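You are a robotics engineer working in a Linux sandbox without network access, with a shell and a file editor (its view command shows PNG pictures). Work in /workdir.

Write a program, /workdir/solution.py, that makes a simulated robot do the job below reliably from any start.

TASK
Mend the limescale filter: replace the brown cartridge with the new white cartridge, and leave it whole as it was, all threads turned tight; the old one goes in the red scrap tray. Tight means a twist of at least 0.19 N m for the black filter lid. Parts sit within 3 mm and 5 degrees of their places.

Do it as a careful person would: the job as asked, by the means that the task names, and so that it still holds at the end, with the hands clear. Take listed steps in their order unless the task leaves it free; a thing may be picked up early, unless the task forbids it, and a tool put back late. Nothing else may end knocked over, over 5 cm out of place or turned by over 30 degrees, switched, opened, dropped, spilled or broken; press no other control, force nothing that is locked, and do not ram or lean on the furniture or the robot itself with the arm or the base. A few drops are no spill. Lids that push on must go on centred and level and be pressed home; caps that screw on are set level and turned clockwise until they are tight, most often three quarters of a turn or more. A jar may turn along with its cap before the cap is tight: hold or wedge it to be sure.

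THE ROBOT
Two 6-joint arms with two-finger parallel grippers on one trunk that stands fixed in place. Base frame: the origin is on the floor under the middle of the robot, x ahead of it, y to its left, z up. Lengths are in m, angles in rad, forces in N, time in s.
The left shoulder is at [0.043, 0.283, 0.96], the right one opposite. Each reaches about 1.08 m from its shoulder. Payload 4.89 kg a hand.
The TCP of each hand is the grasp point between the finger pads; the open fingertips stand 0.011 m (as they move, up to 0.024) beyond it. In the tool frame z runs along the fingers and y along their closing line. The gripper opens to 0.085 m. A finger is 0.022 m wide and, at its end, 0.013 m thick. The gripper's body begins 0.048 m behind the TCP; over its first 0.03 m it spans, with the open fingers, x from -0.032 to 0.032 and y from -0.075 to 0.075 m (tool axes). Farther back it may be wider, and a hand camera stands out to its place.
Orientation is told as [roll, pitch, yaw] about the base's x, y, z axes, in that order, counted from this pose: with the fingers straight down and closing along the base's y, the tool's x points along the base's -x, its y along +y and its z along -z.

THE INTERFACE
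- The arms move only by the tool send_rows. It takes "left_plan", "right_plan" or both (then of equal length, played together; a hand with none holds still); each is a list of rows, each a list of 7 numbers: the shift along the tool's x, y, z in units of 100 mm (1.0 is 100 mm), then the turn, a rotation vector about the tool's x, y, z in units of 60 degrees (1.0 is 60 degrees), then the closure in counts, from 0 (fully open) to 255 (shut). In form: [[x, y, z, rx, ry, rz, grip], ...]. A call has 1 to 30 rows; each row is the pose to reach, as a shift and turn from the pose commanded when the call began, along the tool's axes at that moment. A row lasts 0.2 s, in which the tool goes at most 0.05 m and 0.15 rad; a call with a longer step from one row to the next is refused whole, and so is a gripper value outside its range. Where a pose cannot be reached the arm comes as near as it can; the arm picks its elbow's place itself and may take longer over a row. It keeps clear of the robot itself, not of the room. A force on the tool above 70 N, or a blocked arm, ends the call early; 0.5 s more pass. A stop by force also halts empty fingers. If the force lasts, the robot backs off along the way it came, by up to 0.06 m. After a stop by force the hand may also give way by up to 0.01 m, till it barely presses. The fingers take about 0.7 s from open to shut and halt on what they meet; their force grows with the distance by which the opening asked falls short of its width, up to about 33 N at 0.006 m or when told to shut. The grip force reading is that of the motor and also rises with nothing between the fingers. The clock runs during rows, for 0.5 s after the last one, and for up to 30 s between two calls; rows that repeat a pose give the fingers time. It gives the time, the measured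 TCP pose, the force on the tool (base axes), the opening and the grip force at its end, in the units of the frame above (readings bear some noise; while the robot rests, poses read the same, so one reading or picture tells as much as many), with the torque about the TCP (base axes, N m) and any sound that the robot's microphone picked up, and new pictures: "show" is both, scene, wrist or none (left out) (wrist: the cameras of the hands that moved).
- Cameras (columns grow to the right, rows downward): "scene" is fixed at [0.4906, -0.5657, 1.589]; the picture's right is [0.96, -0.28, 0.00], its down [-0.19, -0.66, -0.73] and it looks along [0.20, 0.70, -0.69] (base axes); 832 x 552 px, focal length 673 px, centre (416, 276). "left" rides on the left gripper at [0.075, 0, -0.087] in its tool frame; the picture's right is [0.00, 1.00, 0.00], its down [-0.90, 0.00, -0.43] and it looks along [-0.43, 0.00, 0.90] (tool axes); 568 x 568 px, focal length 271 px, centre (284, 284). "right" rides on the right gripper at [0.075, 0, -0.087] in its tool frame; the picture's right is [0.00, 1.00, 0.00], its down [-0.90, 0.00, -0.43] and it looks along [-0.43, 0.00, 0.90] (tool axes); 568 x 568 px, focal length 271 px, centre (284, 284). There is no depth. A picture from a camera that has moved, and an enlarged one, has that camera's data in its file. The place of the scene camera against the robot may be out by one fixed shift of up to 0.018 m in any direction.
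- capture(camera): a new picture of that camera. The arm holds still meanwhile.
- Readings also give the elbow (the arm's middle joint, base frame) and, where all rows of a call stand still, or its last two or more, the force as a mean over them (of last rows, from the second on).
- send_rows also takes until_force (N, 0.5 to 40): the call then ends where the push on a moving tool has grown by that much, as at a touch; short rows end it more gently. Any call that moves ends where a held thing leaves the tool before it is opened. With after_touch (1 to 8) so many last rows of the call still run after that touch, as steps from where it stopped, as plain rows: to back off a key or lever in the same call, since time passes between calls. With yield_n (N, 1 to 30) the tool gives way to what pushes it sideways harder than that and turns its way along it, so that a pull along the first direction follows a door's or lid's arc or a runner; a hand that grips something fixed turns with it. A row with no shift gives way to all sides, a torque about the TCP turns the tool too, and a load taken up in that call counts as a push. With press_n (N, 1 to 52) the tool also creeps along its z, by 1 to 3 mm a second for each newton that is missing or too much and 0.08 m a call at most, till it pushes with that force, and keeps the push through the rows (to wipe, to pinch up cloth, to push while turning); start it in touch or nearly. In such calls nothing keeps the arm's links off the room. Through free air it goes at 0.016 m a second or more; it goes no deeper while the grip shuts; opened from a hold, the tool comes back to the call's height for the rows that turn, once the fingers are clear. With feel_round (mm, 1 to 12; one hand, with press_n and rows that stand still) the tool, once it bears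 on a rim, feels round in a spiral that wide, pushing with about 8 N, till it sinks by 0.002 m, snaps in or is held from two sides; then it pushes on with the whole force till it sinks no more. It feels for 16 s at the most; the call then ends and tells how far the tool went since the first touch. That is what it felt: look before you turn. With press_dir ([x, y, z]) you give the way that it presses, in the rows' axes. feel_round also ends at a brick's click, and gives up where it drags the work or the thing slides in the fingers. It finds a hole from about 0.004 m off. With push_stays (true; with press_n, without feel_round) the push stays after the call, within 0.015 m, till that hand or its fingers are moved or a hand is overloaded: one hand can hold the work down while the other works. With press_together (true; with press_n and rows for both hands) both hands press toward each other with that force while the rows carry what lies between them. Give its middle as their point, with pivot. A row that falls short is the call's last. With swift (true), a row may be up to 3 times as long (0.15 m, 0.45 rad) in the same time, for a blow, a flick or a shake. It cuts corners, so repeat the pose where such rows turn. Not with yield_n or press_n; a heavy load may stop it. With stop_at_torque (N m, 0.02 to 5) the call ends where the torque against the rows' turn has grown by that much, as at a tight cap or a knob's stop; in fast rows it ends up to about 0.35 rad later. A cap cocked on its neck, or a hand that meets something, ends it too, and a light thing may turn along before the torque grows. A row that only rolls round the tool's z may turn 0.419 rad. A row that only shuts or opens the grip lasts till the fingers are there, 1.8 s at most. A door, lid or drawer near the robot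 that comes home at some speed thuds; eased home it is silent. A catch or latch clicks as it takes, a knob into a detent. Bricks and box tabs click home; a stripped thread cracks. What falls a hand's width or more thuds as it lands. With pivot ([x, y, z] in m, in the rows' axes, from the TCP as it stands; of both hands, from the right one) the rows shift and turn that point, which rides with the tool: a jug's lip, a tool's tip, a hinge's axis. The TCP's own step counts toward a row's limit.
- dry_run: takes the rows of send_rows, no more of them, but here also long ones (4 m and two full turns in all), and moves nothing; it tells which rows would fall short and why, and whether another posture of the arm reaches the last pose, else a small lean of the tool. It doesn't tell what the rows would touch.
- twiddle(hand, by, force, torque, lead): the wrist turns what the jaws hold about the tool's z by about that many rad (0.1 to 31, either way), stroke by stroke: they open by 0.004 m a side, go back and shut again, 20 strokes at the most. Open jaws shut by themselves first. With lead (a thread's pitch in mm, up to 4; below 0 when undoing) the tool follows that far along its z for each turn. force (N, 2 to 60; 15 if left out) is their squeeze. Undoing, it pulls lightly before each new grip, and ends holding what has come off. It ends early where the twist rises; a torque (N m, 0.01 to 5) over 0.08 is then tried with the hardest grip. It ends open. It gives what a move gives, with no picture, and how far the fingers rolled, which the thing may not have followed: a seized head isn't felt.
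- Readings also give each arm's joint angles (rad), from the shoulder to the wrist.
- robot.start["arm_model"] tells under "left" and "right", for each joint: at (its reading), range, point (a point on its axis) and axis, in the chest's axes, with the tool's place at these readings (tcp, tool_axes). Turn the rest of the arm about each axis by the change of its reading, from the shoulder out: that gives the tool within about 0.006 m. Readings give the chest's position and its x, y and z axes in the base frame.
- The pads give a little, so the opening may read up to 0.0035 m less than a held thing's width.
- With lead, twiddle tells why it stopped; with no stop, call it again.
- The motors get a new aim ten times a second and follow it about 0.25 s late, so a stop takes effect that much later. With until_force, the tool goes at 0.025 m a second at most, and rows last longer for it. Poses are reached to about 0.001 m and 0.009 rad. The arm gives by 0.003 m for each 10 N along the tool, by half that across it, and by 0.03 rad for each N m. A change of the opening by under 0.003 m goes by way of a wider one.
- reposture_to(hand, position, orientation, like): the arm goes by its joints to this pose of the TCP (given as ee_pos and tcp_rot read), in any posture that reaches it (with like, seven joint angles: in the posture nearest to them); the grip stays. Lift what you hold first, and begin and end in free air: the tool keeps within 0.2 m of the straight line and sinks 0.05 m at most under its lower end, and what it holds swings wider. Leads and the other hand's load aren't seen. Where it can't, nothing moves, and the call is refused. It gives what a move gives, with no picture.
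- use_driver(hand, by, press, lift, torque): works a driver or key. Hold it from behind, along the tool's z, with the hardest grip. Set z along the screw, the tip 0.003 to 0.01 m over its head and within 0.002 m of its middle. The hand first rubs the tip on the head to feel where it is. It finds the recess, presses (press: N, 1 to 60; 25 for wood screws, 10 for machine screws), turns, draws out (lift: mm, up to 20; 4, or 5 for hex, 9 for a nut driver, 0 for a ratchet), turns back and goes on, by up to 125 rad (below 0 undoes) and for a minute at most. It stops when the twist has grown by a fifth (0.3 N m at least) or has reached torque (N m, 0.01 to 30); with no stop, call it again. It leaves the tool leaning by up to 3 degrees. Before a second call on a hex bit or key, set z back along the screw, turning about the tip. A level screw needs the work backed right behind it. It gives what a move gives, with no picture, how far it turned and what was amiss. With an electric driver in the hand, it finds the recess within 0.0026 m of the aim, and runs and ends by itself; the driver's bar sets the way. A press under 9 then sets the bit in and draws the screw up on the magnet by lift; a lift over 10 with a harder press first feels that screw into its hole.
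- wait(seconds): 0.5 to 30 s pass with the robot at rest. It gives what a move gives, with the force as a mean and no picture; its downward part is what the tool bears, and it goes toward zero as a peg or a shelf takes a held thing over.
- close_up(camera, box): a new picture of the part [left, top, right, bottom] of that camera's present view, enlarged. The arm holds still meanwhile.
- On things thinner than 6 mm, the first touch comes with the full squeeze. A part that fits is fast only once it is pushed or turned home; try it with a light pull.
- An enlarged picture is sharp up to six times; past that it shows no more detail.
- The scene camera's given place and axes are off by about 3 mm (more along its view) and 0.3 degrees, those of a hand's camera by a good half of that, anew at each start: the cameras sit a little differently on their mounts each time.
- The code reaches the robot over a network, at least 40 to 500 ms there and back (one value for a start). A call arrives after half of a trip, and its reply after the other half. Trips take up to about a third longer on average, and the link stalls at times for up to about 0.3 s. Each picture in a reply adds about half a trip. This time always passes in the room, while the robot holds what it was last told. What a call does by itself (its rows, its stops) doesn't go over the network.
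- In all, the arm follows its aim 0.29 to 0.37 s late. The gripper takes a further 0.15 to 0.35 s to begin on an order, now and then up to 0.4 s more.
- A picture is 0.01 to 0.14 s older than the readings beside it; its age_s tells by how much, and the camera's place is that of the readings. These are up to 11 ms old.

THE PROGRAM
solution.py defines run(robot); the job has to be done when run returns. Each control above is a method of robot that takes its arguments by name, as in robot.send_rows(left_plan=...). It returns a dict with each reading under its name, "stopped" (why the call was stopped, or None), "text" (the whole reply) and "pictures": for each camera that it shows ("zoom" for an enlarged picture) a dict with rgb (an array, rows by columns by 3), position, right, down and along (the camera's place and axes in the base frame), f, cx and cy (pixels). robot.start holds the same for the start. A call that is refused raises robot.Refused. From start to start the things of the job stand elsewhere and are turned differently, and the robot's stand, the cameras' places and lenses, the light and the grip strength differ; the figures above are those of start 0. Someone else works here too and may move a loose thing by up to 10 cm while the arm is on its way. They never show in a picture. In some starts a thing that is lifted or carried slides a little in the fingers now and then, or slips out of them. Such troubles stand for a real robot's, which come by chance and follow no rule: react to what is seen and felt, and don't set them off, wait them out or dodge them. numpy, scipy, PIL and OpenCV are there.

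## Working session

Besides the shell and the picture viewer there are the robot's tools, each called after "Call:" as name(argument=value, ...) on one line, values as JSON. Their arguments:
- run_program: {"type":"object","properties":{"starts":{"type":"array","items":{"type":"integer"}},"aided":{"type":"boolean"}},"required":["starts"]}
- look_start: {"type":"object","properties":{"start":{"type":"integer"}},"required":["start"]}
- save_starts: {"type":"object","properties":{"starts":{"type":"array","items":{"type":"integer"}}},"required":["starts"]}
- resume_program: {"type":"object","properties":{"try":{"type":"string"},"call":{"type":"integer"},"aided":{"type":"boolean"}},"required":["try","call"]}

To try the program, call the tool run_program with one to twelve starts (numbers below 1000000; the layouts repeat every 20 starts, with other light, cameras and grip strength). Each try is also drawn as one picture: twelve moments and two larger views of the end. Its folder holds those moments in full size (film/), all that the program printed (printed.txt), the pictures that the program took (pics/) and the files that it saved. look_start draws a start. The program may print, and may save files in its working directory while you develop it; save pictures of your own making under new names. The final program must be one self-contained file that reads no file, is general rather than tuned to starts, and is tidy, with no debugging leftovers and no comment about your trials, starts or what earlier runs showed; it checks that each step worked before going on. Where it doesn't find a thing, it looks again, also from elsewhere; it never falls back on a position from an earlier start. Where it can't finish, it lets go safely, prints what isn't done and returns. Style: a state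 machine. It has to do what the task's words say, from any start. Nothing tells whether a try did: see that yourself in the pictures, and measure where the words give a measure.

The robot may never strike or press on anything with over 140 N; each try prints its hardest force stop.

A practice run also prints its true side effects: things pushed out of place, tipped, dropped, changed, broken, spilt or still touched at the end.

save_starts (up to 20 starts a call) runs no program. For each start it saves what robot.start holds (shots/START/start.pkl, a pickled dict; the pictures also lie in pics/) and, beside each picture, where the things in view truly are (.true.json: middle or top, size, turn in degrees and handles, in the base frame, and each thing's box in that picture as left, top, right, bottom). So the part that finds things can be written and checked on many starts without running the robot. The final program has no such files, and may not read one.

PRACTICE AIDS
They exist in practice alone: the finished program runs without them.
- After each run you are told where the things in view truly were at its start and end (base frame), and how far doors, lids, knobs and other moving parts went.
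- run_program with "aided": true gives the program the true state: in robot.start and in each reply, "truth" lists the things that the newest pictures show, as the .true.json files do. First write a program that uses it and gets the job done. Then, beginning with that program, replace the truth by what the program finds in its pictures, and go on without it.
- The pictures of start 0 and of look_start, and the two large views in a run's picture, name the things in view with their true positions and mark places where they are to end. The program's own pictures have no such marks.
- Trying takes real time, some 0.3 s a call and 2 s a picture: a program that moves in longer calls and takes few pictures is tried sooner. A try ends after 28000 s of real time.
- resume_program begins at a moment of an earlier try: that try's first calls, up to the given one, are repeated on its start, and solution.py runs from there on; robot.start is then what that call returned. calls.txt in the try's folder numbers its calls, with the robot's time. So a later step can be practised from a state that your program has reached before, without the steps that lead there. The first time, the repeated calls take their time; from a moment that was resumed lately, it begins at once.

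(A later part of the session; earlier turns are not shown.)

Call:
run_program(starts=[40,41,42,43,44,45,46,47,48,49,50,51], aided=true)

```text
start 40: the program ran to its end; ended at 390 s after 145 calls; force stops 0; side effects: none; picture: runs/010_start40/film.png
truly, at the start (base frame, m): limescale filter housing middle [0.782, 0.0, 0.887], turned -74.0 degrees; white cartridge middle [0.634, -0.209, 0.887], turned -177.0 degrees; black filter lid middle [0.782, 0.0, 0.942], turned -74.0 degrees; filter scrap top [0.781, 0.301, 0.844], turned -100.0 degrees; small grey tray middle [0.762, -0.22, 0.846], turned -71.0 degrees; red scrap tray middle [0.781, 0.301, 0.857], turned -100.0 degrees
truly, at the end (base frame, m): limescale filter housing middle [0.782, 0.0, 0.887], turned -74.0 degrees; white cartridge middle [0.783, 0.0, 0.912], turned -164.0 degrees; black filter lid middle [0.782, 0.0, 0.942], turned -165.0 degrees; brown cartridge middle [0.777, 0.303, 0.891], turned -52.0 degrees; filter scrap top [0.781, 0.301, 0.844], turned -100.0 degrees; red scrap tray middle [0.781, 0.301, 0.857], turned -100.0 degrees; small grey tray middle [0.762, -0.22, 0.846], turned -71.0 degrees
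Done: cartridge replaced, lid tight, old cartridge in the red tray.
t 390

start 41: the program ran to its end; ended at 365 s after 139 calls; force stops 0; side effects: none; picture: runs/010_start41/film.png
truly, at the start (base frame, m): limescale filter housing middle [0.8, 0.045, 0.887], turned -77.0 degrees; white cartridge middle [0.793, -0.193, 0.891], turned 9.0 degrees; black filter lid middle [0.8, 0.045, 0.942], turned -77.0 degrees; filter scrap top [0.8, 0.329, 0.844], turned -113.0 degrees; small grey tray middle [0.765, -0.221, 0.846], turned -97.0 degrees; red scrap tray middle [0.8, 0.329, 0.857], turned -113.0 degrees
truly, at the end (base frame, m): limescale filter housing middle [0.8, 0.045, 0.887], turned -77.0 degrees; black filter lid middle [0.8, 0.045, 0.942], turned -143.0 degrees; brown cartridge middle [0.796, 0.327, 0.891], turned -58.0 degrees; filter scrap top [0.8, 0.329, 0.844], turned -113.0 degrees; red scrap tray middle [0.8, 0.329, 0.857], turned -113.0 degrees
Done: cartridge replaced, lid tight, old cartridge in the red tray.
t 365

start 42: the program ran to its end; ended at 368 s after 141 calls; force stops 0; side effects: none; picture: runs/010_start42/film.png
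truly, at the start (base frame, m): limescale filter housing middle [0.813, -0.061, 0.887], turned -110.0 degrees; white cartridge middle [0.733, -0.365, 0.891], turned -32.0 degrees; black filter lid middle [0.813, -0.061, 0.942], turned -110.0 degrees; filter scrap top [0.793, 0.176, 0.844], turned -85.0 degrees; small grey tray middle [0.787, -0.358, 0.846], turned -101.0 degrees; red scrap tray middle [0.793, 0.176, 0.857], turned -85.0 degrees
truly, at the end (base frame, m): limescale filter housing middle [0.813, -0.061, 0.887], turned -110.0 degrees; white cartridge middle [0.813, -0.061, 0.912], turned -10.0 degrees; black filter lid middle [0.813, -0.061, 0.942], turned 161.0 degrees; brown cartridge middle [0.789, 0.176, 0.891], turned -94.0 degrees; filter scrap top [0.793, 0.176, 0.844], turned -85.0 degrees; small grey tray middle [0.787, -0.358, 0.846], turned -101.0 degrees
Done: cartridge replaced, lid tight, old cartridge in the red tray.
t 368

start 43: the program ran to its end; ended at 358 s after 138 calls; force stops 0; side effects: none; picture: runs/010_start43/film.png
truly, at the start (base frame, m): limescale filter housing middle [0.779, -0.057, 0.887], turned -69.0 degrees; white cartridge middle [0.799, -0.31, 0.891], turned -114.0 degrees; black filter lid middle [0.779, -0.057, 0.942], turned -69.0 degrees; filter scrap top [0.767, 0.205, 0.844], turned -111.0 degrees; small grey tray middle [0.767, -0.317, 0.846], turned -125.0 degrees
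truly, at the end (base frame, m): limescale filter housing middle [0.779, -0.057, 0.887], turned -69.0 degrees; white cartridge middle [0.78, -0.057, 0.912], turned -94.0 degrees; black filter lid middle [0.779, -0.057, 0.942], turned -158.0 degrees; brown cartridge middle [0.761, 0.207, 0.891], turned -50.0 degrees; filter scrap top [0.767, 0.205, 0.844], turned -111.0 degrees; small grey tray middle [0.767, -0.317, 0.846], turned -125.0 degrees
Done: cartridge replaced, lid tight, old cartridge in the red tray.
t 358

start 44: the program ran to its end; ended at 342 s after 135 calls; force stops 0; side effects: none; picture: runs/010_start44/film.png
truly, at the start (base frame, m): limescale filter housing middle [0.873, -0.103, 0.887], turned -70.0 degrees; white cartridge middle [0.8, -0.461, 0.891], turned -133.0 degrees; black filter lid middle [0.873, -0.103, 0.942], turned -70.0 degrees; filter scrap top [0.827, 0.121, 0.844], turned -99.0 degrees; small grey tray middle [0.786, -0.426, 0.846], turned -92.0 degrees
truly, at the end (base frame, m): limescale filter housing middle [0.873, -0.103, 0.887], turned -70.0 degrees; black filter lid middle [0.873, -0.103, 0.942], turned -162.0 degrees; brown cartridge middle [0.82, 0.109, 0.891], turned -56.0 degrees; filter scrap top [0.827, 0.121, 0.844], turned -99.0 degrees; small grey tray middle [0.786, -0.426, 0.846], turned -92.0 degrees
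Done: cartridge replaced, lid tight, old cartridge in the red tray.
t 342

start 45: the program ran to its end; ended at 233 s after 83 calls; force stops 0; side effects: filter old on the floor; picture: runs/010_start45/film.png
truly, at the start (base frame, m): limescale filter housing middle [0.807, -0.045, 0.887], turned -88.0 degrees; white cartridge middle [0.733, -0.292, 0.891], turned 128.0 degrees; black filter lid middle [0.807, -0.045, 0.942], turned -88.0 degrees; filter scrap top [0.792, 0.283, 0.844], turned -110.0 degrees; small grey tray middle [0.768, -0.264, 0.846], turned -87.0 degrees
truly, at the end (base frame, m): limescale filter housing middle [0.807, -0.045, 0.887], turned -88.0 degrees; white cartridge middle [0.733, -0.292, 0.891], turned 128.0 degrees; black filter lid middle [0.806, -0.409, 0.865], turned 153.0 degrees; brown cartridge middle [0.374, 0.216, 0.021], turned 106.0 degrees; filter scrap top [0.792, 0.283, 0.844], turned -110.0 degrees; small grey tray middle [0.768, -0.264, 0.846], turned -87.0 degrees; red scrap tray middle [0.792, 0.283, 0.857], turned -110.0 degrees
TAKE_OUT: the part slipped out of the fingers
SCRAP_OLD: giving up, as the brown cartridge is nowhere to be seen
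Not done: the brown cartridge is not in the red tray; the white cartridge is not in the filter; the lid is not screwed tight again.
t 233

start 46: the program ran to its end; ended at 387 s after 139 calls; force stops 0; side effects: none; picture: runs/010_start46/film.png
truly, at the start (base frame, m): limescale filter housing middle [0.751, -0.005, 0.887], turned -141.0 degrees; white cartridge middle [0.746, -0.239, 0.891], turned -52.0 degrees; black filter lid middle [0.751, -0.005, 0.942], turned -141.0 degrees; filter scrap top [0.744, 0.278, 0.844], turned -97.0 degrees; small grey tray middle [0.752, -0.279, 0.846], turned -76.0 degrees; red scrap tray middle [0.744, 0.278, 0.857], turned -97.0 degrees
truly, at the end (base frame, m): limescale filter housing middle [0.752, -0.005, 0.887], turned -141.0 degrees; white cartridge middle [0.751, -0.005, 0.912], turned -35.0 degrees; black filter lid middle [0.752, -0.005, 0.942], turned 129.0 degrees; brown cartridge middle [0.74, 0.278, 0.891], turned -119.0 degrees; filter scrap top [0.744, 0.278, 0.844], turned -97.0 degrees; red scrap tray middle [0.744, 0.278, 0.857], turned -97.0 degrees; small grey tray middle [0.752, -0.279, 0.846], turned -76.0 degrees
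Done: cartridge replaced, lid tight, old cartridge in the red tray.
t 387

start 47: the program ran to its end; ended at 451 s after 172 calls; force stops 0; side effects: none; picture: runs/010_start47/film.png
truly, at the start (base frame, m): limescale filter housing middle [0.745, 0.019, 0.887], turned -129.0 degrees; white cartridge middle [0.812, -0.224, 0.891], turned 149.0 degrees; black filter lid middle [0.745, 0.019, 0.942], turned -129.0 degrees; filter scrap top [0.719, 0.242, 0.844], turned -94.0 degrees; red scrap tray middle [0.719, 0.242, 0.857], turned -94.0 degrees; small grey tray middle [0.764, -0.247, 0.846], turned -65.0 degrees
truly, at the end (base frame, m): limescale filter housing middle [0.758, -0.01, 0.887], turned -72.0 degrees; white cartridge middle [0.758, -0.01, 0.912], turned 167.0 degrees; black filter lid middle [0.758, -0.01, 0.942], turned 105.0 degrees; brown cartridge middle [0.72, 0.233, 0.891], turned -56.0 degrees; filter scrap top [0.719, 0.242, 0.844], turned -94.0 degrees; red scrap tray middle [0.719, 0.242, 0.857], turned -94.0 degrees; small grey tray middle [0.764, -0.247, 0.846], turned -65.0 degrees
UNSCREW: the part slipped out of the fingers
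UNSCREW: stopped in row 16 (left hand): the held thing left the tool; the commanded pose is now the measured one
Done: cartridge replaced, lid tight, old cartridge in the red tray.
t 451

start 48: the program ran to its end; ended at 513 s after 173 calls; force stops 0; side effects: none; picture: runs/010_start48/film.png
truly, at the start (base frame, m): limescale filter housing middle [0.833, -0.037, 0.887], turned -65.0 degrees; white cartridge middle [0.687, -0.148, 0.887], turned 74.0 degrees; black filter lid middle [0.833, -0.037, 0.942], turned -65.0 degrees; filter scrap top [0.784, 0.237, 0.844], turned -95.0 degrees; small grey tray middle [0.827, -0.316, 0.846], turned -80.0 degrees; red scrap tray middle [0.784, 0.237, 0.857], turned -95.0 degrees
truly, at the end (base frame, m): limescale filter housing middle [0.831, -0.034, 0.887], turned -68.0 degrees; white cartridge middle [0.831, -0.034, 0.912], turned 75.0 degrees; black filter lid middle [0.831, -0.034, 0.942], turned -155.0 degrees; brown cartridge middle [0.779, 0.236, 0.891], turned -47.0 degrees; filter scrap top [0.784, 0.237, 0.844], turned -95.0 degrees
UNSCREW: the black lid is stuck
FIT_LID: the black lid didn't come to rest where it should
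Done: cartridge replaced, lid tight, old cartridge in the red tray.
t 513

start 49: the program ran to its end; ended at 378 s after 146 calls; force stops 0; side effects: none; picture: runs/010_start49/film.png
truly, at the start (base frame, m): limescale filter housing middle [0.799, -0.012, 0.887], turned -76.0 degrees; white cartridge middle [0.717, -0.317, 0.891], turned -168.0 degrees; black filter lid middle [0.799, -0.012, 0.942], turned -76.0 degrees; filter scrap top [0.752, 0.275, 0.844], turned -63.0 degrees; red scrap tray middle [0.752, 0.275, 0.857], turned -63.0 degrees; small grey tray middle [0.742, -0.285, 0.846], turned -76.0 degrees
truly, at the end (base frame, m): limescale filter housing middle [0.799, -0.012, 0.887], turned -76.0 degrees; white cartridge middle [0.799, -0.013, 0.912], turned -145.0 degrees; black filter lid middle [0.799, -0.012, 0.942], turned -167.0 degrees; brown cartridge middle [0.749, 0.276, 0.891], turned -55.0 degrees; small grey tray middle [0.742, -0.285, 0.846], turned -76.0 degrees; red scrap tray middle [0.752, 0.275, 0.857], turned -63.0 degrees
Done: cartridge replaced, lid tight, old cartridge in the red tray.
t 378

start 50: the program ran to its end; ended at 364 s after 141 calls; force stops 0; side effects: none; picture: runs/010_start50/film.png
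truly, at the start (base frame, m): limescale filter housing middle [0.79, -0.07, 0.887], turned -74.0 degrees; white cartridge middle [0.745, -0.42, 0.891], turned 125.0 degrees; black filter lid middle [0.79, -0.07, 0.942], turned -74.0 degrees; filter scrap top [0.736, 0.188, 0.844], turned -107.0 degrees; small grey tray middle [0.768, -0.37, 0.846], turned -97.0 degrees; red scrap tray middle [0.736, 0.188, 0.857], turned -107.0 degrees
truly, at the end (base frame, m): limescale filter housing middle [0.79, -0.071, 0.887], turned -74.0 degrees; white cartridge middle [0.791, -0.071, 0.912], turned 151.0 degrees; black filter lid middle [0.79, -0.071, 0.942], turned -166.0 degrees; brown cartridge middle [0.736, 0.19, 0.891], turned -57.0 degrees; filter scrap top [0.736, 0.188, 0.844], turned -107.0 degrees; small grey tray middle [0.768, -0.37, 0.846], turned -97.0 degrees; red scrap tray middle [0.736, 0.188, 0.857], turned -107.0 degrees
Done: cartridge replaced, lid tight, old cartridge in the red tray.
t 364

start 51: the program ran to its end; ended at 379 s after 138 calls; force stops 0; side effects: none; picture: runs/010_start51/film.png
truly, at the start (base frame, m): limescale filter housing middle [0.752, -0.087, 0.887], turned -52.0 degrees; white cartridge middle [0.764, -0.26, 0.891], turned 57.0 degrees; black filter lid middle [0.752, -0.087, 0.942], turned -52.0 degrees; filter scrap top [0.756, 0.236, 0.844], turned -86.0 degrees; red scrap tray middle [0.756, 0.236, 0.857], turned -86.0 degrees; small grey tray middle [0.804, -0.313, 0.846], turned -90.0 degrees
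truly, at the end (base frame, m): limescale filter housing middle [0.752, -0.087, 0.887], turned -53.0 degrees; white cartridge middle [0.753, -0.087, 0.912], turned 70.0 degrees; black filter lid middle [0.752, -0.087, 0.942], turned -144.0 degrees; brown cartridge middle [0.755, 0.238, 0.891], turned -29.0 degrees; filter scrap top [0.756, 0.236, 0.844], turned -86.0 degrees; red scrap tray middle [0.756, 0.236, 0.857], turned -86.0 degrees; small grey tray middle [0.804, -0.313, 0.846], turned -90.0 degrees
Done: cartridge replaced, lid tight, old cartridge in the red tray.
t 379
```

```bash
cd /workdir; cut -c1-230 runs/010_start45/log.txt | sed -n '/== TAKE_OUT/,/== RECOVER/p'
```

```text
== TAKE_OUT t136
  tray_middle[] -> [0.7921 0.2833 0.8441]  (0.0s)
  plan[brown cartridge, Goal([0.7921 0.2833 0.8441] 0.00 None)] -> [left, Pose([ 0.8052 -0.0455  0.9623] -0.41 0.10)]  (0.2s)
    #48 r t141 n15 g0 [0.5007, -0.4197, 1.1498] [0.0, 0.004, 0.002] F [-0.42, -0.39, 0.07] Mz 0.01 w 0.0852 q [1.703, -0.309]  
       e [ 0.7  0.4 -0.1] [-0.  4.  2.]
    #49 l t146 n17 g0 [0.8059, -0.0466, 1.0249] [0.0, -0.061, -0.406] F [-0.18, 0.02, 0.43] Mz -0.02 w 0.0854 q [0.208, -0.002]  
       e [-0.6 -1.2 -0.2] [-0. -1. -2.]
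    #50 l t147 n1 g0 [0.8059, -0.0464, 1.0251] [0.0, -0.061, -0.406] F [-0.21, 0.04, -0.07] Mz 0.01 w 0.0854 q [0.208, -0.002] PIC 
  view_filter[] -> view loaded foot [ 0.8076 -0.0464  0.8401] tilt 0.00 hd 0.00 sup 0.76 ERR [ 0.6 -1.4  0.1] (0.5s)
    #51 l t153 n22 g0 [0.8075, -0.0475, 1.0252] [0.044, 0.058, -2.86] F [-0.03, -0.05, -0.29] Mz 0.01 w 0.0854 q [0.229, -2.454]  
       e [-0.1 -1.1  0.1] [ 2. -4. -6.]
    #52 l t154 n1 g0 [0.8075, -0.0475, 1.0252] [0.044, 0.058, -2.86] F [-0.12, -0.1, 0.31] Mz 0.0 w 0.0854 q [0.23, -2.454] PIC 
  calibrate[] -> None [1.7546 0.3349 2.8073] (0.7s)
    #53 l t158 n12 g0 [0.8055, -0.0469, 1.0248] [0.021, -0.066, -1.416] F [0.1, 0.1, 0.2] Mz -0.05 w 0.0854 q [0.209, -1.019]  
    #54 l t161 n11 g0 [0.804, -0.0473, 1.0256] [0.007, -0.103, -0.414] F [0.04, -0.11, -0.25] Mz 0.01 w 0.0854 q [0.398, -0.005]  
       e [-1.2 -1.8  0.5] [ 5. -6. -8.]
    #55 l t162 n1 g48 [0.8041, -0.0473, 1.0255] [0.007, -0.103, -0.405] F [0.01, 0.0, -0.09] Mz 0.01 w 0.0693 q [0.398, 0.003]  
    #56 l t167 n17 g48 [0.8045, -0.047, 0.9632] [0.007, -0.103, -0.405] F [-0.17, -0.35, -0.05] Mz -0.01 w 0.0693 q [0.602, 0.003]  
       e [-0.7 -1.5  0.9] [ 5. -6.  1.]
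    #57 l t168 n1 g48 [0.8045, -0.047, 0.9631] [0.007, -0.103, -0.405] F [-0.23, 0.07, -0.05] Mz -0.01 w 0.0693 q [0.602, 0.003] PIC 
  fit in pick cap foot [ 0.8071 -0.0459  0.8652] tilt 0.00 hd 0.00 sup 0.81 ERR [ 0.1 -0.9  0.7] moved [ 1.   0.  -0.1]
    #58 l t170 n1 g255 [0.8045, -0.0469, 0.9632] [0.007, -0.103, -0.405] F [0.15, -0.03, 0.26] Mz -0.01 w 0.0402 q [0.602, 0.003]  
       T [('brown', [0.806, -0.047, 0.913], -88.0, 1)]
    #59 l t173 n12 g255 [0.8045, -0.0468, 0.992] [0.007, -0.103, -0.405] F [0.14, 0.07, -0.75] Mz 0.02 w 0.0402 q [0.522, 0.003]  
       T [('brown', [0.806, -0.047, 0.942], -88.0, 1)]
       e [-0.7 -1.3 -0.3] [ 5. -6.  1.]
    #60 l t175 n6 g255 [0.8046, -0.0471, 1.052] [0.007, -0.103, -0.405] F [-0.23, -0.01, -0.46] Mz 0.04 w 0.0402 q [0.232, 0.003]  
       T [('brown', [0.806, -0.047, 1.002], -88.0, 1)]
       e [-0.6 -1.6 -0.1] [ 5. -6.  1.]
  lift[brown cartridge, cart foot [ 0.8066 -0.0459  0.8653] tilt 0.00 hd 0.00 sup 0.84 ERR [  0.6   1.1 -89.2]] -> None load [0.0086 0.     0.0976] (0.0s)
  tray_middle[] -> [0.7921 0.2833 0.8441]  (0.0s)
  best_release[Goal([0.7921 0.2833 0.8441] 0.00 None)] -> Pose([0.7906 0.2833 0.942 ] -0.00 0.10)  (0.0s)
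    #61 l t178 n11 g255 [0.7903, 0.2798, 1.0535] [0.002, -0.11, -0.009] F [-0.06, 0.95, -0.51] Mz 0.01 w 0.0003 q [1.147, 0.0]  STOP stopped in row 11 (left hand): the held thing left the tool; the commanded pose is now the heard:
       T [('brown', [0.395, 0.144, 0.021], -74.0, 90)]
PRINT TAKE_OUT: the part slipped out of the fingers
== RECOVER t178
```

```bash
cd /workdir; cut -c1-230 runs/010_start47/log.txt | sed -n '/== UNSCREW/,/== TAKE_OUT/p' | grep -v '^       e'
```

```text
== UNSCREW t44
    #19 l t51 n22 g0 [0.7451, 0.0191, 1.0252] [0.0, -0.002, -2.808] F [-0.23, -0.33, -0.28] Mz -0.02 w 0.0855 q [0.826, -2.449]  
    #20 l t55 n16 g0 [0.7436, 0.0183, 0.9618] [0.0, -0.002, -2.808] F [0.13, -0.14, -0.13] Mz 0.02 w 0.0855 q [0.963, -2.447]  
    #21 l t56 n1 g0 [0.7437, 0.0183, 0.9618] [0.0, -0.002, -2.808] F [-0.05, -0.25, 0.16] Mz 0.02 w 0.0855 q [0.963, -2.447] PIC 
  fit in reach_for_lid lid foot [0.746  0.019  0.9175] tilt 0.00 hd 0.00 sup 0.80 ERR [1.  0.  0.5] moved [ 0.8  0.1 -0.3]
    #22 l t58 n1 g255 [0.7436, 0.0185, 0.9619] [-0.002, -0.002, -2.808] F [0.01, 0.12, 0.06] Mz 0.03 w 0.054 q [0.963, -2.447]  
    #23 l t62 n16 g255 [0.7444, 0.0203, 0.964] [-0.002, -0.003, 2.096] F [-3.7, 3.82, -5.44] Mz -0.04 w 0.054 q [0.958, 2.456]  
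       T [('black', [0.745, 0.019, 0.944], 152.0, 0)]
    #24 l t64 n1 g40 [0.7443, 0.0203, 0.964] [-0.002, -0.004, 2.1] F [-0.31, -0.08, -0.08] Mz 0.04 w 0.072 q [0.958, 2.459]  
    #25 l t68 n16 g40 [0.7452, 0.0179, 0.964] [0.0, -0.002, -2.812] F [-0.06, -0.03, -0.04] Mz 0.02 w 0.072 q [0.951, -2.45]  
    #26 l t70 n1 g255 [0.745, 0.0187, 0.9642] [-0.002, -0.002, -2.81] F [-0.03, 1.72, 0.2] Mz -0.03 w 0.0531 q [0.951, -2.45]  
    #27 l t74 n16 g255 [0.745, 0.0192, 0.9662] [-0.002, -0.004, 2.093] F [-0.79, 0.48, -8.79] Mz 0.0 w 0.0531 q [0.951, 2.454]  
       T [('black', [0.745, 0.019, 0.946], 74.0, 0)]
    #28 l t77 n1 g40 [0.745, 0.0192, 0.9662] [-0.002, -0.004, 2.093] F [-0.47, 0.28, -0.21] Mz 0.04 w 0.072 q [0.949, 2.454]  
    #29 l t81 n16 g40 [0.7451, 0.0194, 0.9667] [0.0, -0.002, -2.81] F [-0.34, -0.07, -0.02] Mz 0.03 w 0.072 q [0.949, -2.45]  
    #30 l t83 n1 g255 [0.7453, 0.019, 0.9671] [0.002, -0.002, -2.81] F [-0.06, -0.15, -0.3] Mz 0.0 w 0.0535 q [0.949, -2.45]  
    #31 l t87 n16 g255 [0.745, 0.0191, 0.9689] [0.0, -0.002, 2.096] F [2.45, -0.94, -8.79] Mz -0.02 w 0.0535 q [0.946, 2.456]  
       T [('black', [0.745, 0.019, 0.948], -5.0, 0)]
    #32 l t89 n1 g40 [0.7451, 0.0191, 0.969] [0.002, -0.002, 2.098] F [0.06, -0.1, -0.21] Mz 0.03 w 0.0722 q [0.944, 2.457]  
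    #33 l t93 n16 g40 [0.7451, 0.0196, 0.969] [-0.002, 0.0, -2.808] F [0.17, -0.06, 0.33] Mz 0.01 w 0.0722 q [0.949, -2.449]  
    #34 l t95 n1 g255 [0.7452, 0.0191, 0.9693] [0.002, 0.0, -2.808] F [-0.23, -1.91, 0.22] Mz 0.01 w 0.0536 q [0.948, -2.449]  
    #35 l t99 n16 g255 [0.7449, 0.0178, 0.9737] [0.0, -0.005, 2.088] F [0.33, 0.83, -0.14] Mz -0.03 w 0.0536 q [0.929, 2.45]  
       T [('black', [0.745, 0.018, 0.952], -85.0, 0)]
    #36 l t102 n12 g255 [0.7453, 0.0184, 1.0032] [0.002, -0.005, 2.088] F [0.28, 0.09, -0.66] Mz 0.03 w 0.0536 q [0.869, 2.449]  
       T [('black', [0.745, 0.019, 0.982], -85.0, 0)]
    #37 l t104 n5 g255 [0.7453, 0.0187, 1.0262] [0.0, -0.005, 2.088] F [-0.11, 0.13, -0.16] Mz 0.04 w 0.0 q [0.815, 2.449]  STOP stopped in row 5 (left hand): the held thing left the tool; the commanded pose is now the 
       T [('black', [0.745, 0.019, 0.95], -90.0, 0)]
PRINT UNSCREW: the part slipped out of the fingers
== RECOVER t104
    #38 l t106 n1 g75 [0.7453, 0.0187, 1.0262] [0.0, -0.005, 2.088] F [0.12, -0.32, 0.0] Mz -0.01 w 0.0603 q [0.815, 2.449]  
    #39 l t108 n1 g0 [0.7453, 0.0187, 1.0262] [0.0, -0.005, 2.088] F [-0.35, 0.06, 0.04] Mz 0.01 w 0.0852 q [0.815, 2.449]  
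== INSPECT t108
    #40 l t113 n21 g0 [0.7455, 0.0197, 1.025] [0.002, 0.0, -0.363] F [-0.02, 0.33, 0.22] Mz 0.01 w 0.0852 q [0.824, -0.003]  
    #41 l t114 n1 g0 [0.7456, 0.0197, 1.025] [0.002, 0.0, -0.363] F [-0.1, 0.0, 0.08] Mz -0.03 w 0.0852 q [0.824, -0.003] PIC 
  view_filter[] -> view loose foot [0.7451 0.0194 0.8401] tilt 0.00 hd 0.00 sup 0.78 ERR [0.1 0.4 0.1] (0.7s)
  find_occupant[view] -> black lid ['lid foot [0.7447 0.0191 0.9252] tilt 0.00 hd 0.00 sup 0.80 ERR [-0.3  0.1  0.2]'] (0.4s)
== UNSCREW t114
    #42 l t120 n21 g0 [0.7455, 0.0192, 1.0251] [-0.002, -0.002, -2.812] F [0.08, -0.27, 0.19] Mz 0.03 w 0.0852 q [0.82, -2.45]  
    #43 l t124 n15 g0 [0.7454, 0.0203, 0.9714] [-0.002, -0.002, -2.81] F [-0.11, 0.05, 0.34] Mz 0.01 w 0.0852 q [0.942, -2.452]  
    #44 l t125 n1 g0 [0.7454, 0.0203, 0.9714] [-0.002, -0.002, -2.81] F [0.03, -0.05, 0.02] Mz 0.03 w 0.0852 q [0.942, -2.452] PIC 
  fit in reach_for_lid lid foot [0.7458 0.0189 0.9254] tilt 0.00 hd 0.00 sup 0.80 ERR [ 0.8 -0.1  0.4] moved [ 0.8 -0.6  0.2]
    #45 l t127 n1 g255 [0.7458, 0.0192, 0.9717] [0.002, 0.0, -2.812] F [1.44, -2.39, 0.72] Mz 0.03 w 0.0532 q [0.942, -2.452]  
    #46 l t131 n16 g255 [0.7412, 0.0248, 0.9753] [0.005, -0.011, 2.089] F [-9.96, 0.59, -1.54] Mz -0.02 w 0.0001 q [0.949, 2.445]  STOP stopped in row 16 (left hand): the held thing left the tool; the commanded pose is now the
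       T [('limes', [0.76, -0.008, 0.888], -72.0, 0), ('black', [0.76, -0.008, 0.95], -44.0, 0)]
PRINT UNSCREW: stopped in row 16 (left hand): the held thing left the tool; the commanded pose is now the measured one
== RECOVER t131
    #47 l t134 n1 g75 [0.7409, 0.0249, 0.9753] [0.005, -0.009, 2.096] F [0.06, 0.08, -0.09] Mz 0.03 w 0.0602 q [0.956, 2.452]  
       T [('limes', [0.76, -0.008, 0.887], -72.0, 0)]
    #48 l t136 n6 g75 [0.7427, 0.0197, 1.0238] [0.005, -0.009, 2.079] F [-0.06, -0.06, 0.55] Mz 0.03 w 0.0602 q [0.827, 2.44]  
    #49 l t137 n1 g0 [0.7426, 0.0197, 1.0238] [0.0, -0.002, 2.079] F [0.03, -0.1, -0.25] Mz 0.03 w 0.0852 q [0.841, 2.44]  
== INSPECT t137
    #50 l t142 n21 g0 [0.7463, 0.0155, 1.0234] [-0.005, -0.002, -0.372] F [0.1, -0.12, 0.14] Mz -0.02 w 0.0852 q [0.82, -0.01]  
    #51 l t143 n1 g0 [0.7463, 0.0155, 1.0234] [-0.005, -0.002, -0.372] F [-0.05, -0.47, 0.22] Mz -0.01 w 0.0852 q [0.82, -0.009] PIC 
    #52 l t146 n4 g0 [0.7606, -0.0136, 1.025] [-0.005, -0.002, -0.389] F [0.15, 0.07, 0.08] Mz -0.02 w 0.0852 q [0.642, 0.0]  
    #53 l t147 n1 g0 [0.7606, -0.0135, 1.025] [-0.005, -0.002, -0.389] F [0.12, 0.06, 0.12] Mz -0.02 w 0.0852 q [0.642, 0.0] PIC 
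  view_filter[] -> view loose foot [ 0.7595 -0.0079  0.8401] tilt 0.00 hd 0.00 sup 0.73 ERR [-0.5  0.1  0.1] (1.3s)
  find_occupant[view] -> black lid ['lid foot [ 0.7594 -0.0079  0.9249] tilt 0.00 hd 0.00 sup 0.78 ERR [-0.6  0.1 -0.1]'] (0.3s)
== UNSCREW t147
    #54 l t151 n15 g0 [0.5058, 0.4179, 1.1421] [-0.013, 0.002, -0.012] F [-0.12, 0.24, -0.08] Mz -0.01 w 0.0852 q [1.714, -0.319]  
    #55 r t155 n15 g0 [0.7612, -0.0101, 1.0257] [0.002, -0.007, 0.36] F [0.19, 0.16, -0.23] Mz 0.0 w 0.0852 q [0.728, 0.003]  
    #56 r t156 n1 g0 [0.7612, -0.0101, 1.0257] [0.002, -0.007, 0.36] F [-0.08, -0.18, 0.32] Mz -0.02 w 0.0852 q [0.728, 0.003] PIC 
  view_filter[] -> view closed foot [ 0.7585 -0.0075  0.8401] tilt 0.00 hd 0.00 sup 0.86 ERR [-1.5  0.5  0.1] (0.6s)
    #57 r t162 n21 g0 [0.7603, -0.0092, 1.0264] [0.002, 0.0, -2.081] F [0.16, -0.12, 0.02] Mz -0.01 w 0.0852 q [0.714, 2.445]  
    #58 r t163 n1 g0 [0.7603, -0.0092, 1.0265] [0.002, 0.0, -2.081] F [-0.02, -0.07, -0.34] Mz 0.03 w 0.0852 q [0.714, 2.445] PIC 
  calibrate[] -> None [-0.3792 -0.6034  7.1065] (0.9s)
    #59 r t168 n21 g0 [0.7597, -0.0098, 1.0267] [0.003, -0.002, 0.365] F [0.01, -0.2, -0.19] Mz 0.03 w 0.0852 q [0.724, -0.002]  
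    #60 r t169 n1 g0 [0.7597, -0.0098, 1.0268] [0.003, -0.002, 0.368] F [0.03, -0.24, -0.29] Mz 0.03 w 0.0852 q [0.723, -0.005] PIC 
  view_filter[] -> view closed foot [ 0.7595 -0.0076  0.8401] tilt 0.00 hd 0.00 sup 0.84 ERR [-0.5  0.4  0.1] (0.8s)
    #61 r t175 n21 g0 [0.7611, -0.0088, 1.0254] [0.0, 0.0, -2.081] F [-0.04, -0.12, -0.01] Mz 0.0 w 0.0852 q [0.714, 2.445]  
    #62 r t179 n15 g0 [0.7608, -0.0099, 0.9726] [0.0, 0.0, -2.081] F [-0.29, 0.21, -0.17] Mz 0.04 w 0.0852 q [0.845, 2.443]  
    #63 r t180 n1 g0 [0.7608, -0.0099, 0.9726] [0.0, 0.0, -2.081] F [0.18, 0.04, 0.01] Mz 0.0 w 0.0852 q [0.845, 2.443] PIC 
  fit in reach_for_lid lid foot [ 0.7607 -0.0065  0.9194] tilt 0.00 hd 0.00 sup 0.87 ERR [ 0.7  1.5 -5.6] moved [ 1.2  1.  -5.5]
    #64 r t182 n1 g255 [0.7592, -0.0089, 0.973] [-0.004, 0.0, -2.084] F [-4.18, 0.49, 1.49] Mz -0.02 w 0.0533 q [0.845, 2.449]  
    #65 r t186 n16 g255 [0.7596, -0.0082, 0.9744] [-0.007, -0.002, 2.82] F [-1.41, 3.28, -1.08] Mz 0.01 w 0.0533 q [0.845, -2.456]  
       T [('black', [0.76, -0.008, 0.951], -124.0, 1)]
    #66 r t189 n12 g255 [0.7612, -0.0089, 1.0056] [-0.003, 0.002, 2.813] F [0.13, 0.04, -0.52] Mz 0.04 w 0.0533 q [0.771, -2.449]  
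       T [('black', [0.762, -0.009, 0.982], -124.0, 1)]
    #67 r t191 n4 g255 [0.7609, -0.0089, 1.0259] [-0.003, 0.002, 2.813] F [0.01, -0.29, -0.58] Mz -0.01 w 0.0533 q [0.717, -2.449]  
       T [('black', [0.762, -0.009, 1.003], -124.0, 1)]
  lift[black lid, lid foot [ 0.7583 -0.0059  0.9267] tilt 0.00 hd 0.00 sup 0.00 ERR [ -3.7   3.1 -51.3]] -> None load [-0.0019 -0.      0.0477] (0.0s)
  free_spot[[ 0.7609 -0.0089  1.0259]] -> [ 0.6915 -0.1316  0.8401]  (0.1s)
  best_release[Goal([ 0.6915 -0.1316  0.8401] 0.00 None)] -> Pose([ 0.6896 -0.132   0.8878] 0.23 0.00)  (0.0s)
    #68 r t196 n22 g255 [0.6917, -0.1332, 1.0259] [0.002, -0.007, 0.237] F [0.04, -0.02, -0.55] Mz 0.02 w 0.0533 q [1.279, -0.005]  
       T [('black', [0.691, -0.133, 1.003], 88.0, 2)]
    #69 r t200 n14 g255 [0.6909, -0.1333, 0.9592] [0.002, -0.007, 0.237] F [-0.3, -0.7, -0.3] Mz -0.01 w 0.0533 q [1.396, -0.005]  
       T [('black', [0.69, -0.133, 0.936], 88.0, 2)]
    #70 r t203 n13 g255 [0.6915, -0.1335, 0.9075] [0.002, -0.007, 0.237] F [-0.3, -0.1, -0.36] Mz 0.01 w 0.0533 q [1.461, -0.007]  
       T [('black', [0.691, -0.134, 0.884], 88.0, 2)]
    #71 r t206 n16 g255 [0.6909, -0.1325, 0.8884] [0.002, -0.007, 0.237] F [0.3, -0.4, -0.6] Mz 0.01 w 0.0533 q [1.482, -0.005]  STOP stopped in row 11 (right hand): the force on the tool changed by as much as was asked; the
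       T [('black', [0.69, -0.133, 0.865], 88.0, 0)]
    #72 r t208 n1 g11 [0.691, -0.1325, 0.8885] [0.002, -0.007, 0.237] F [0.08, -0.11, -0.33] Mz -0.03 w 0.082 q [1.482, -0.005]  
    #73 r t211 n9 g11 [0.69, -0.1332, 1.0256] [0.002, -0.007, 0.237] F [-0.28, 0.13, 0.28] Mz -0.01 w 0.082 q [1.286, -0.005]  
    #74 r t212 n1 g0 [0.69, -0.1332, 1.0256] [0.002, -0.007, 0.228] F [0.07, -0.16, -0.57] Mz 0.01 w 0.0851 q [1.286, 0.003]  
== INSPECT t212
    #75 r t214 n7 g0 [0.7601, -0.0082, 1.0246] [0.002, -0.007, 0.363] F [0.05, -0.01, 0.05] Mz 0.03 w 0.0851 q [0.73, 0.002]  
    #76 r t215 n1 g0 [0.7601, -0.0083, 1.0247] [0.002, -0.007, 0.363] F [0.01, 0.29, 0.0] Mz 0.0 w 0.0851 q [0.73, 0.002] PIC 
       T [('brown', [0.759, -0.008, 0.912], -73.0, 0)]
  view_filter[] -> view loaded foot [ 0.7567 -0.009   0.8401] tilt 0.00 hd 0.00 sup 0.60 ERR [-3.3 -1.   0.1] (0.7s)
  find_occupant[view] -> brown cartridge ['cart foot [ 0.7571 -0.0087  0.8619] tilt 0.00 hd 0.00 sup 0.82 ERR [-1.9 -0.7 -2.6]'] (0.1s)
== TAKE_OUT t215
```

```bash
cd /workdir; sed -n 35,50p runs/010_start47/calls.txt | cut -c1-400; ls runs/010_start47/film runs/010_start47/pics; sed -n 58,63p runs/010_start45/calls.txt | cut -c1-400; cut -c1-230 runs/010_start48/log.txt | grep -v '^       e' | sed -n '/== UNSCREW/,/== TAKE_OUT/p' | tail -48
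```

```text
35 99.0 s send_rows
36 102.1 s send_rows
37 104.4 s send_rows
38 106.2 s send_rows
39 107.8 s send_rows
40 112.8 s send_rows
41 113.8 s send_rows
42 119.9 s send_rows
43 123.7 s send_rows
44 124.7 s send_rows
45 127.4 s send_rows
46 131.4 s send_rows
47 133.8 s send_rows
48 135.8 s send_rows
49 137.2 s send_rows
50 142.3 s send_rows
runs/010_start47/film:
00_0s.png
01_25s.png
02_51s.png
03_70s.png
04_95s.png
05_124s.png
06_162s.png
07_208s.png
08_259s.png
09_305s.png
10_383s.png
11_451s.png

runs/010_start47/pics:
000_left.json
000_left.png
000_right.json
000_right.png
000_scene.json
000_scene.png
002_right.json
002_right.png
005_left.json
005_left.png
009_left.json
009_left.png
019_left.json
019_left.png
022_left.json
022_left.png
025_left.json
025_left.png
029_left.json
029_left.png
058_left.json
058_left.png
063_left.json
063_left.png
072_left.json
072_left.png
074_left.json
074_left.png
078_right.json
078_right.png
081_right.json
081_right.png
083_right.json
083_right.png
087_right.json
087_right.png
103_right.json
103_right.png
109_left.json
109_left.png
115_left.json
115_left.png
124_left.json
124_left.png
127_left.json
127_left.png
130_right.json
130_right.png
135_right.json
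135_right.png
141_right.json
141_right.png
161_right.json
161_right.png
163_right.json
163_right.png
169_right.json
169_right.png
174_right.json
174_right.png
183_right.json
183_right.png
186_right.json
186_right.png
211_right.json
211_right.png
58 169.7 s send_rows
59 173.0 s send_rows
60 175.1 s send_rows
61 178.1 s send_rows
62 180.0 s send_rows
63 181.8 s send_rows
  view_filter[] -> view closed foot [ 0.833  -0.0372  0.8401] tilt 0.00 hd 0.00 sup 0.79 ERR [ 0.  -0.2  0.1] (0.6s)
  find_occupant[view] -> black lid ['lid foot [ 0.8317 -0.0374  0.9209] tilt 0.00 hd 0.00 sup 0.83 ERR [-1.3 -0.4  1.9]'] (0.4s)
== UNSCREW t86
    #30 r t92 n22 g0 [0.8335, -0.037, 1.0257] [-0.002, 0.002, -2.142] F [-0.09, -0.05, 0.03] Mz 0.02 w 0.0847 q [0.201, 2.445]  
    #31 r t97 n16 g0 [0.8328, -0.0369, 0.9667] [-0.002, 0.002, -2.142] F [0.01, 0.12, 0.01] Mz 0.02 w 0.0847 q [0.497, 2.445]  
    #32 r t98 n1 g0 [0.8328, -0.0369, 0.9668] [-0.002, 0.002, -2.142] F [-0.22, 0.07, -0.01] Mz 0.02 w 0.0847 q [0.497, 2.445] PIC 
  fit in reach_for_lid lid foot [ 0.833  -0.0365  0.9201] tilt 0.00 hd 0.00 sup 0.82 ERR [-0.   0.5  1.1] moved [-0.   0.8 -0.7]
    #33 r t101 n1 g255 [0.8329, -0.037, 0.967] [0.0, 0.002, -2.142] F [1.09, -1.18, 0.11] Mz 0.02 w 0.0536 q [0.497, 2.445]  
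    #34 r t105 n16 g255 [0.8331, -0.0373, 0.9691] [0.0, 0.002, 2.761] F [-2.8, 1.77, -4.69] Mz -0.06 w 0.0536 q [0.49, -2.457]  
       T [('black', [0.833, -0.037, 0.946], 137.0, 0)]
    #35 r t108 n1 g40 [0.833, -0.0373, 0.969] [0.0, 0.002, 2.763] F [-0.01, -0.01, -0.14] Mz 0.01 w 0.0715 q [0.49, -2.459]  
    #36 r t112 n16 g40 [0.8324, -0.0378, 0.969] [-0.002, -0.002, -2.145] F [-0.34, 0.13, -0.15] Mz -0.02 w 0.0715 q [0.49, 2.449]  
    #37 r t114 n1 g255 [0.8326, -0.0379, 0.9692] [0.0, -0.002, -2.145] F [0.23, -0.22, 0.32] Mz -0.03 w 0.0531 q [0.49, 2.447]  
    #38 r t119 n16 g255 [0.8323, -0.0369, 0.9712] [-0.002, -0.002, 2.761] F [-2.54, 0.94, -4.58] Mz -0.04 w 0.0531 q [0.483, -2.457]  
       T [('black', [0.833, -0.037, 0.948], 58.0, 0)]
    #39 r t121 n1 g40 [0.8323, -0.0369, 0.9712] [-0.002, -0.002, 2.763] F [-0.2, 0.04, -0.12] Mz 0.0 w 0.0723 q [0.485, -2.459]  
    #40 r t126 n16 g40 [0.833, -0.0377, 0.9709] [0.001, -0.002, -2.147] F [-0.03, 0.04, 0.11] Mz -0.02 w 0.0723 q [0.48, 2.45]  
    #41 r t128 n1 g255 [0.8329, -0.0375, 0.9712] [0.0, -0.002, -2.145] F [-0.11, 0.19, 0.05] Mz 0.0 w 0.0541 q [0.478, 2.45]  
    #42 r t132 n16 g255 [0.833, -0.0378, 0.9748] [0.0, -0.002, 2.752] F [0.37, 0.1, -0.52] Mz -0.02 w 0.0541 q [0.464, -2.449]  
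       T [('black', [0.833, -0.038, 0.951], -22.0, 1)]
    #43 r t136 n12 g255 [0.8339, -0.0366, 1.0057] [0.0, -0.002, 2.751] F [-0.19, -0.4, -0.34] Mz 0.02 w 0.0541 q [0.316, -2.447]  
       T [('black', [0.834, -0.037, 0.982], -22.0, 1)]
    #44 r t138 n4 g255 [0.8342, -0.0373, 1.0254] [0.0, -0.002, 2.751] F [-0.45, -0.29, -0.07] Mz 0.01 w 0.0541 q [0.173, -2.449]  
       T [('black', [0.834, -0.037, 1.002], -22.0, 1)]
  lift[black lid, lid foot [ 0.8332 -0.0381  0.9289] tilt 0.00 hd 0.00 sup 0.00 ERR [ -0.8  -1.1 -48.1]] -> None load [0.0004 0.     0.0459] (0.0s)
  free_spot[[ 0.8342 -0.0373  1.0254]] -> [ 0.833  -0.3092  0.8401]  (0.1s)
  best_release[Goal([ 0.833  -0.3092  0.8401] 0.00 None)] -> Pose([ 0.8333 -0.3092  0.886 ] -0.03 0.00)  (0.0s)
    #45 r t142 n12 g255 [0.834, -0.1893, 1.0269] [0.0, -0.002, 1.192] F [0.1, -0.2, -0.4] Mz -0.01 w 0.0541 q [0.74, -1.07]  
       T [('black', [0.834, -0.189, 1.004], -111.0, 1)]
    #46 r t145 n12 g255 [0.8327, -0.3095, 1.0246] [0.002, 0.0, -0.028] F [0.09, -0.38, -0.72] Mz -0.02 w 0.0541 q [0.899, -0.003]  
       T [('black', [0.833, -0.31, 1.001], 179.0, 1)]
    #47 r t149 n14 g255 [0.8344, -0.3096, 0.959] [0.002, 0.0, -0.028] F [0.5, 0.0, 0.0] Mz 0.02 w 0.0541 q [1.023, -0.003]  
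       T [('black', [0.834, -0.31, 0.936], 179.0, 1)]
    #48 r t153 n14 g255 [0.8332, -0.3094, 0.9064] [0.002, 0.0, -0.028] F [0.18, 0.02, -0.35] Mz -0.02 w 0.0541 q [1.107, -0.003]  
       T [('black', [0.833, -0.309, 0.883], 179.0, 1)]
    #49 r t156 n16 g255 [0.8331, -0.3091, 0.8928] [0.002, 0.0, -0.028] F [0.6, 0.4, 0.5] Mz -0.01 w 0.0541 q [1.122, -0.003]  STOP stopped in row 8 (right hand): the force on the tool changed by as much as was asked; the 
       T [('black', [0.833, -0.309, 0.869], 179.0, 1)]
    #50 r t157 n1 g9 [0.833, -0.3091, 0.8928] [0.002, 0.0, -0.028] F [0.08, 0.19, -0.27] Mz 0.02 w 0.0822 q [1.122, -0.003]  
       T [('black', [0.833, -0.309, 0.869], 179.0, 0)]
    #51 r t160 n9 g9 [0.8333, -0.3095, 1.0246] [0.002, 0.002, -0.028] F [-0.18, -0.16, 0.23] Mz 0.0 w 0.0822 q [0.895, -0.003]  
    #52 r t162 n1 g0 [0.8333, -0.3095, 1.0247] [0.002, 0.0, -0.028] F [0.04, -0.11, 0.04] Mz 0.0 w 0.0846 q [0.895, -0.003]  
== INSPECT t162
    #53 r t165 n10 g0 [0.8318, -0.0364, 1.0248] [0.002, 0.002, 0.304] F [-0.22, 0.34, 0.55] Mz 0.0 w 0.0846 q [0.22, 0.0]  
    #54 r t167 n1 g0 [0.8319, -0.0366, 1.0248] [0.002, 0.002, 0.304] F [-0.17, -0.13, 0.23] Mz -0.01 w 0.0846 q [0.22, 0.0] PIC 
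       T [('brown', [0.833, -0.037, 0.912], -65.0, 0)]
  view_filter[] -> view loaded foot [ 0.8327 -0.0367  0.8401] tilt 0.00 hd 0.00 sup 0.76 ERR [-0.3  0.3  0.1] (0.5s)
  find_occupant[view] -> brown cartridge ['cart foot [ 0.8313 -0.0373  0.8679] tilt 0.00 hd 0.00 sup 0.84 ERR [-1.7 -0.3  3.4]'] (0.1s)
== TAKE_OUT t167
```

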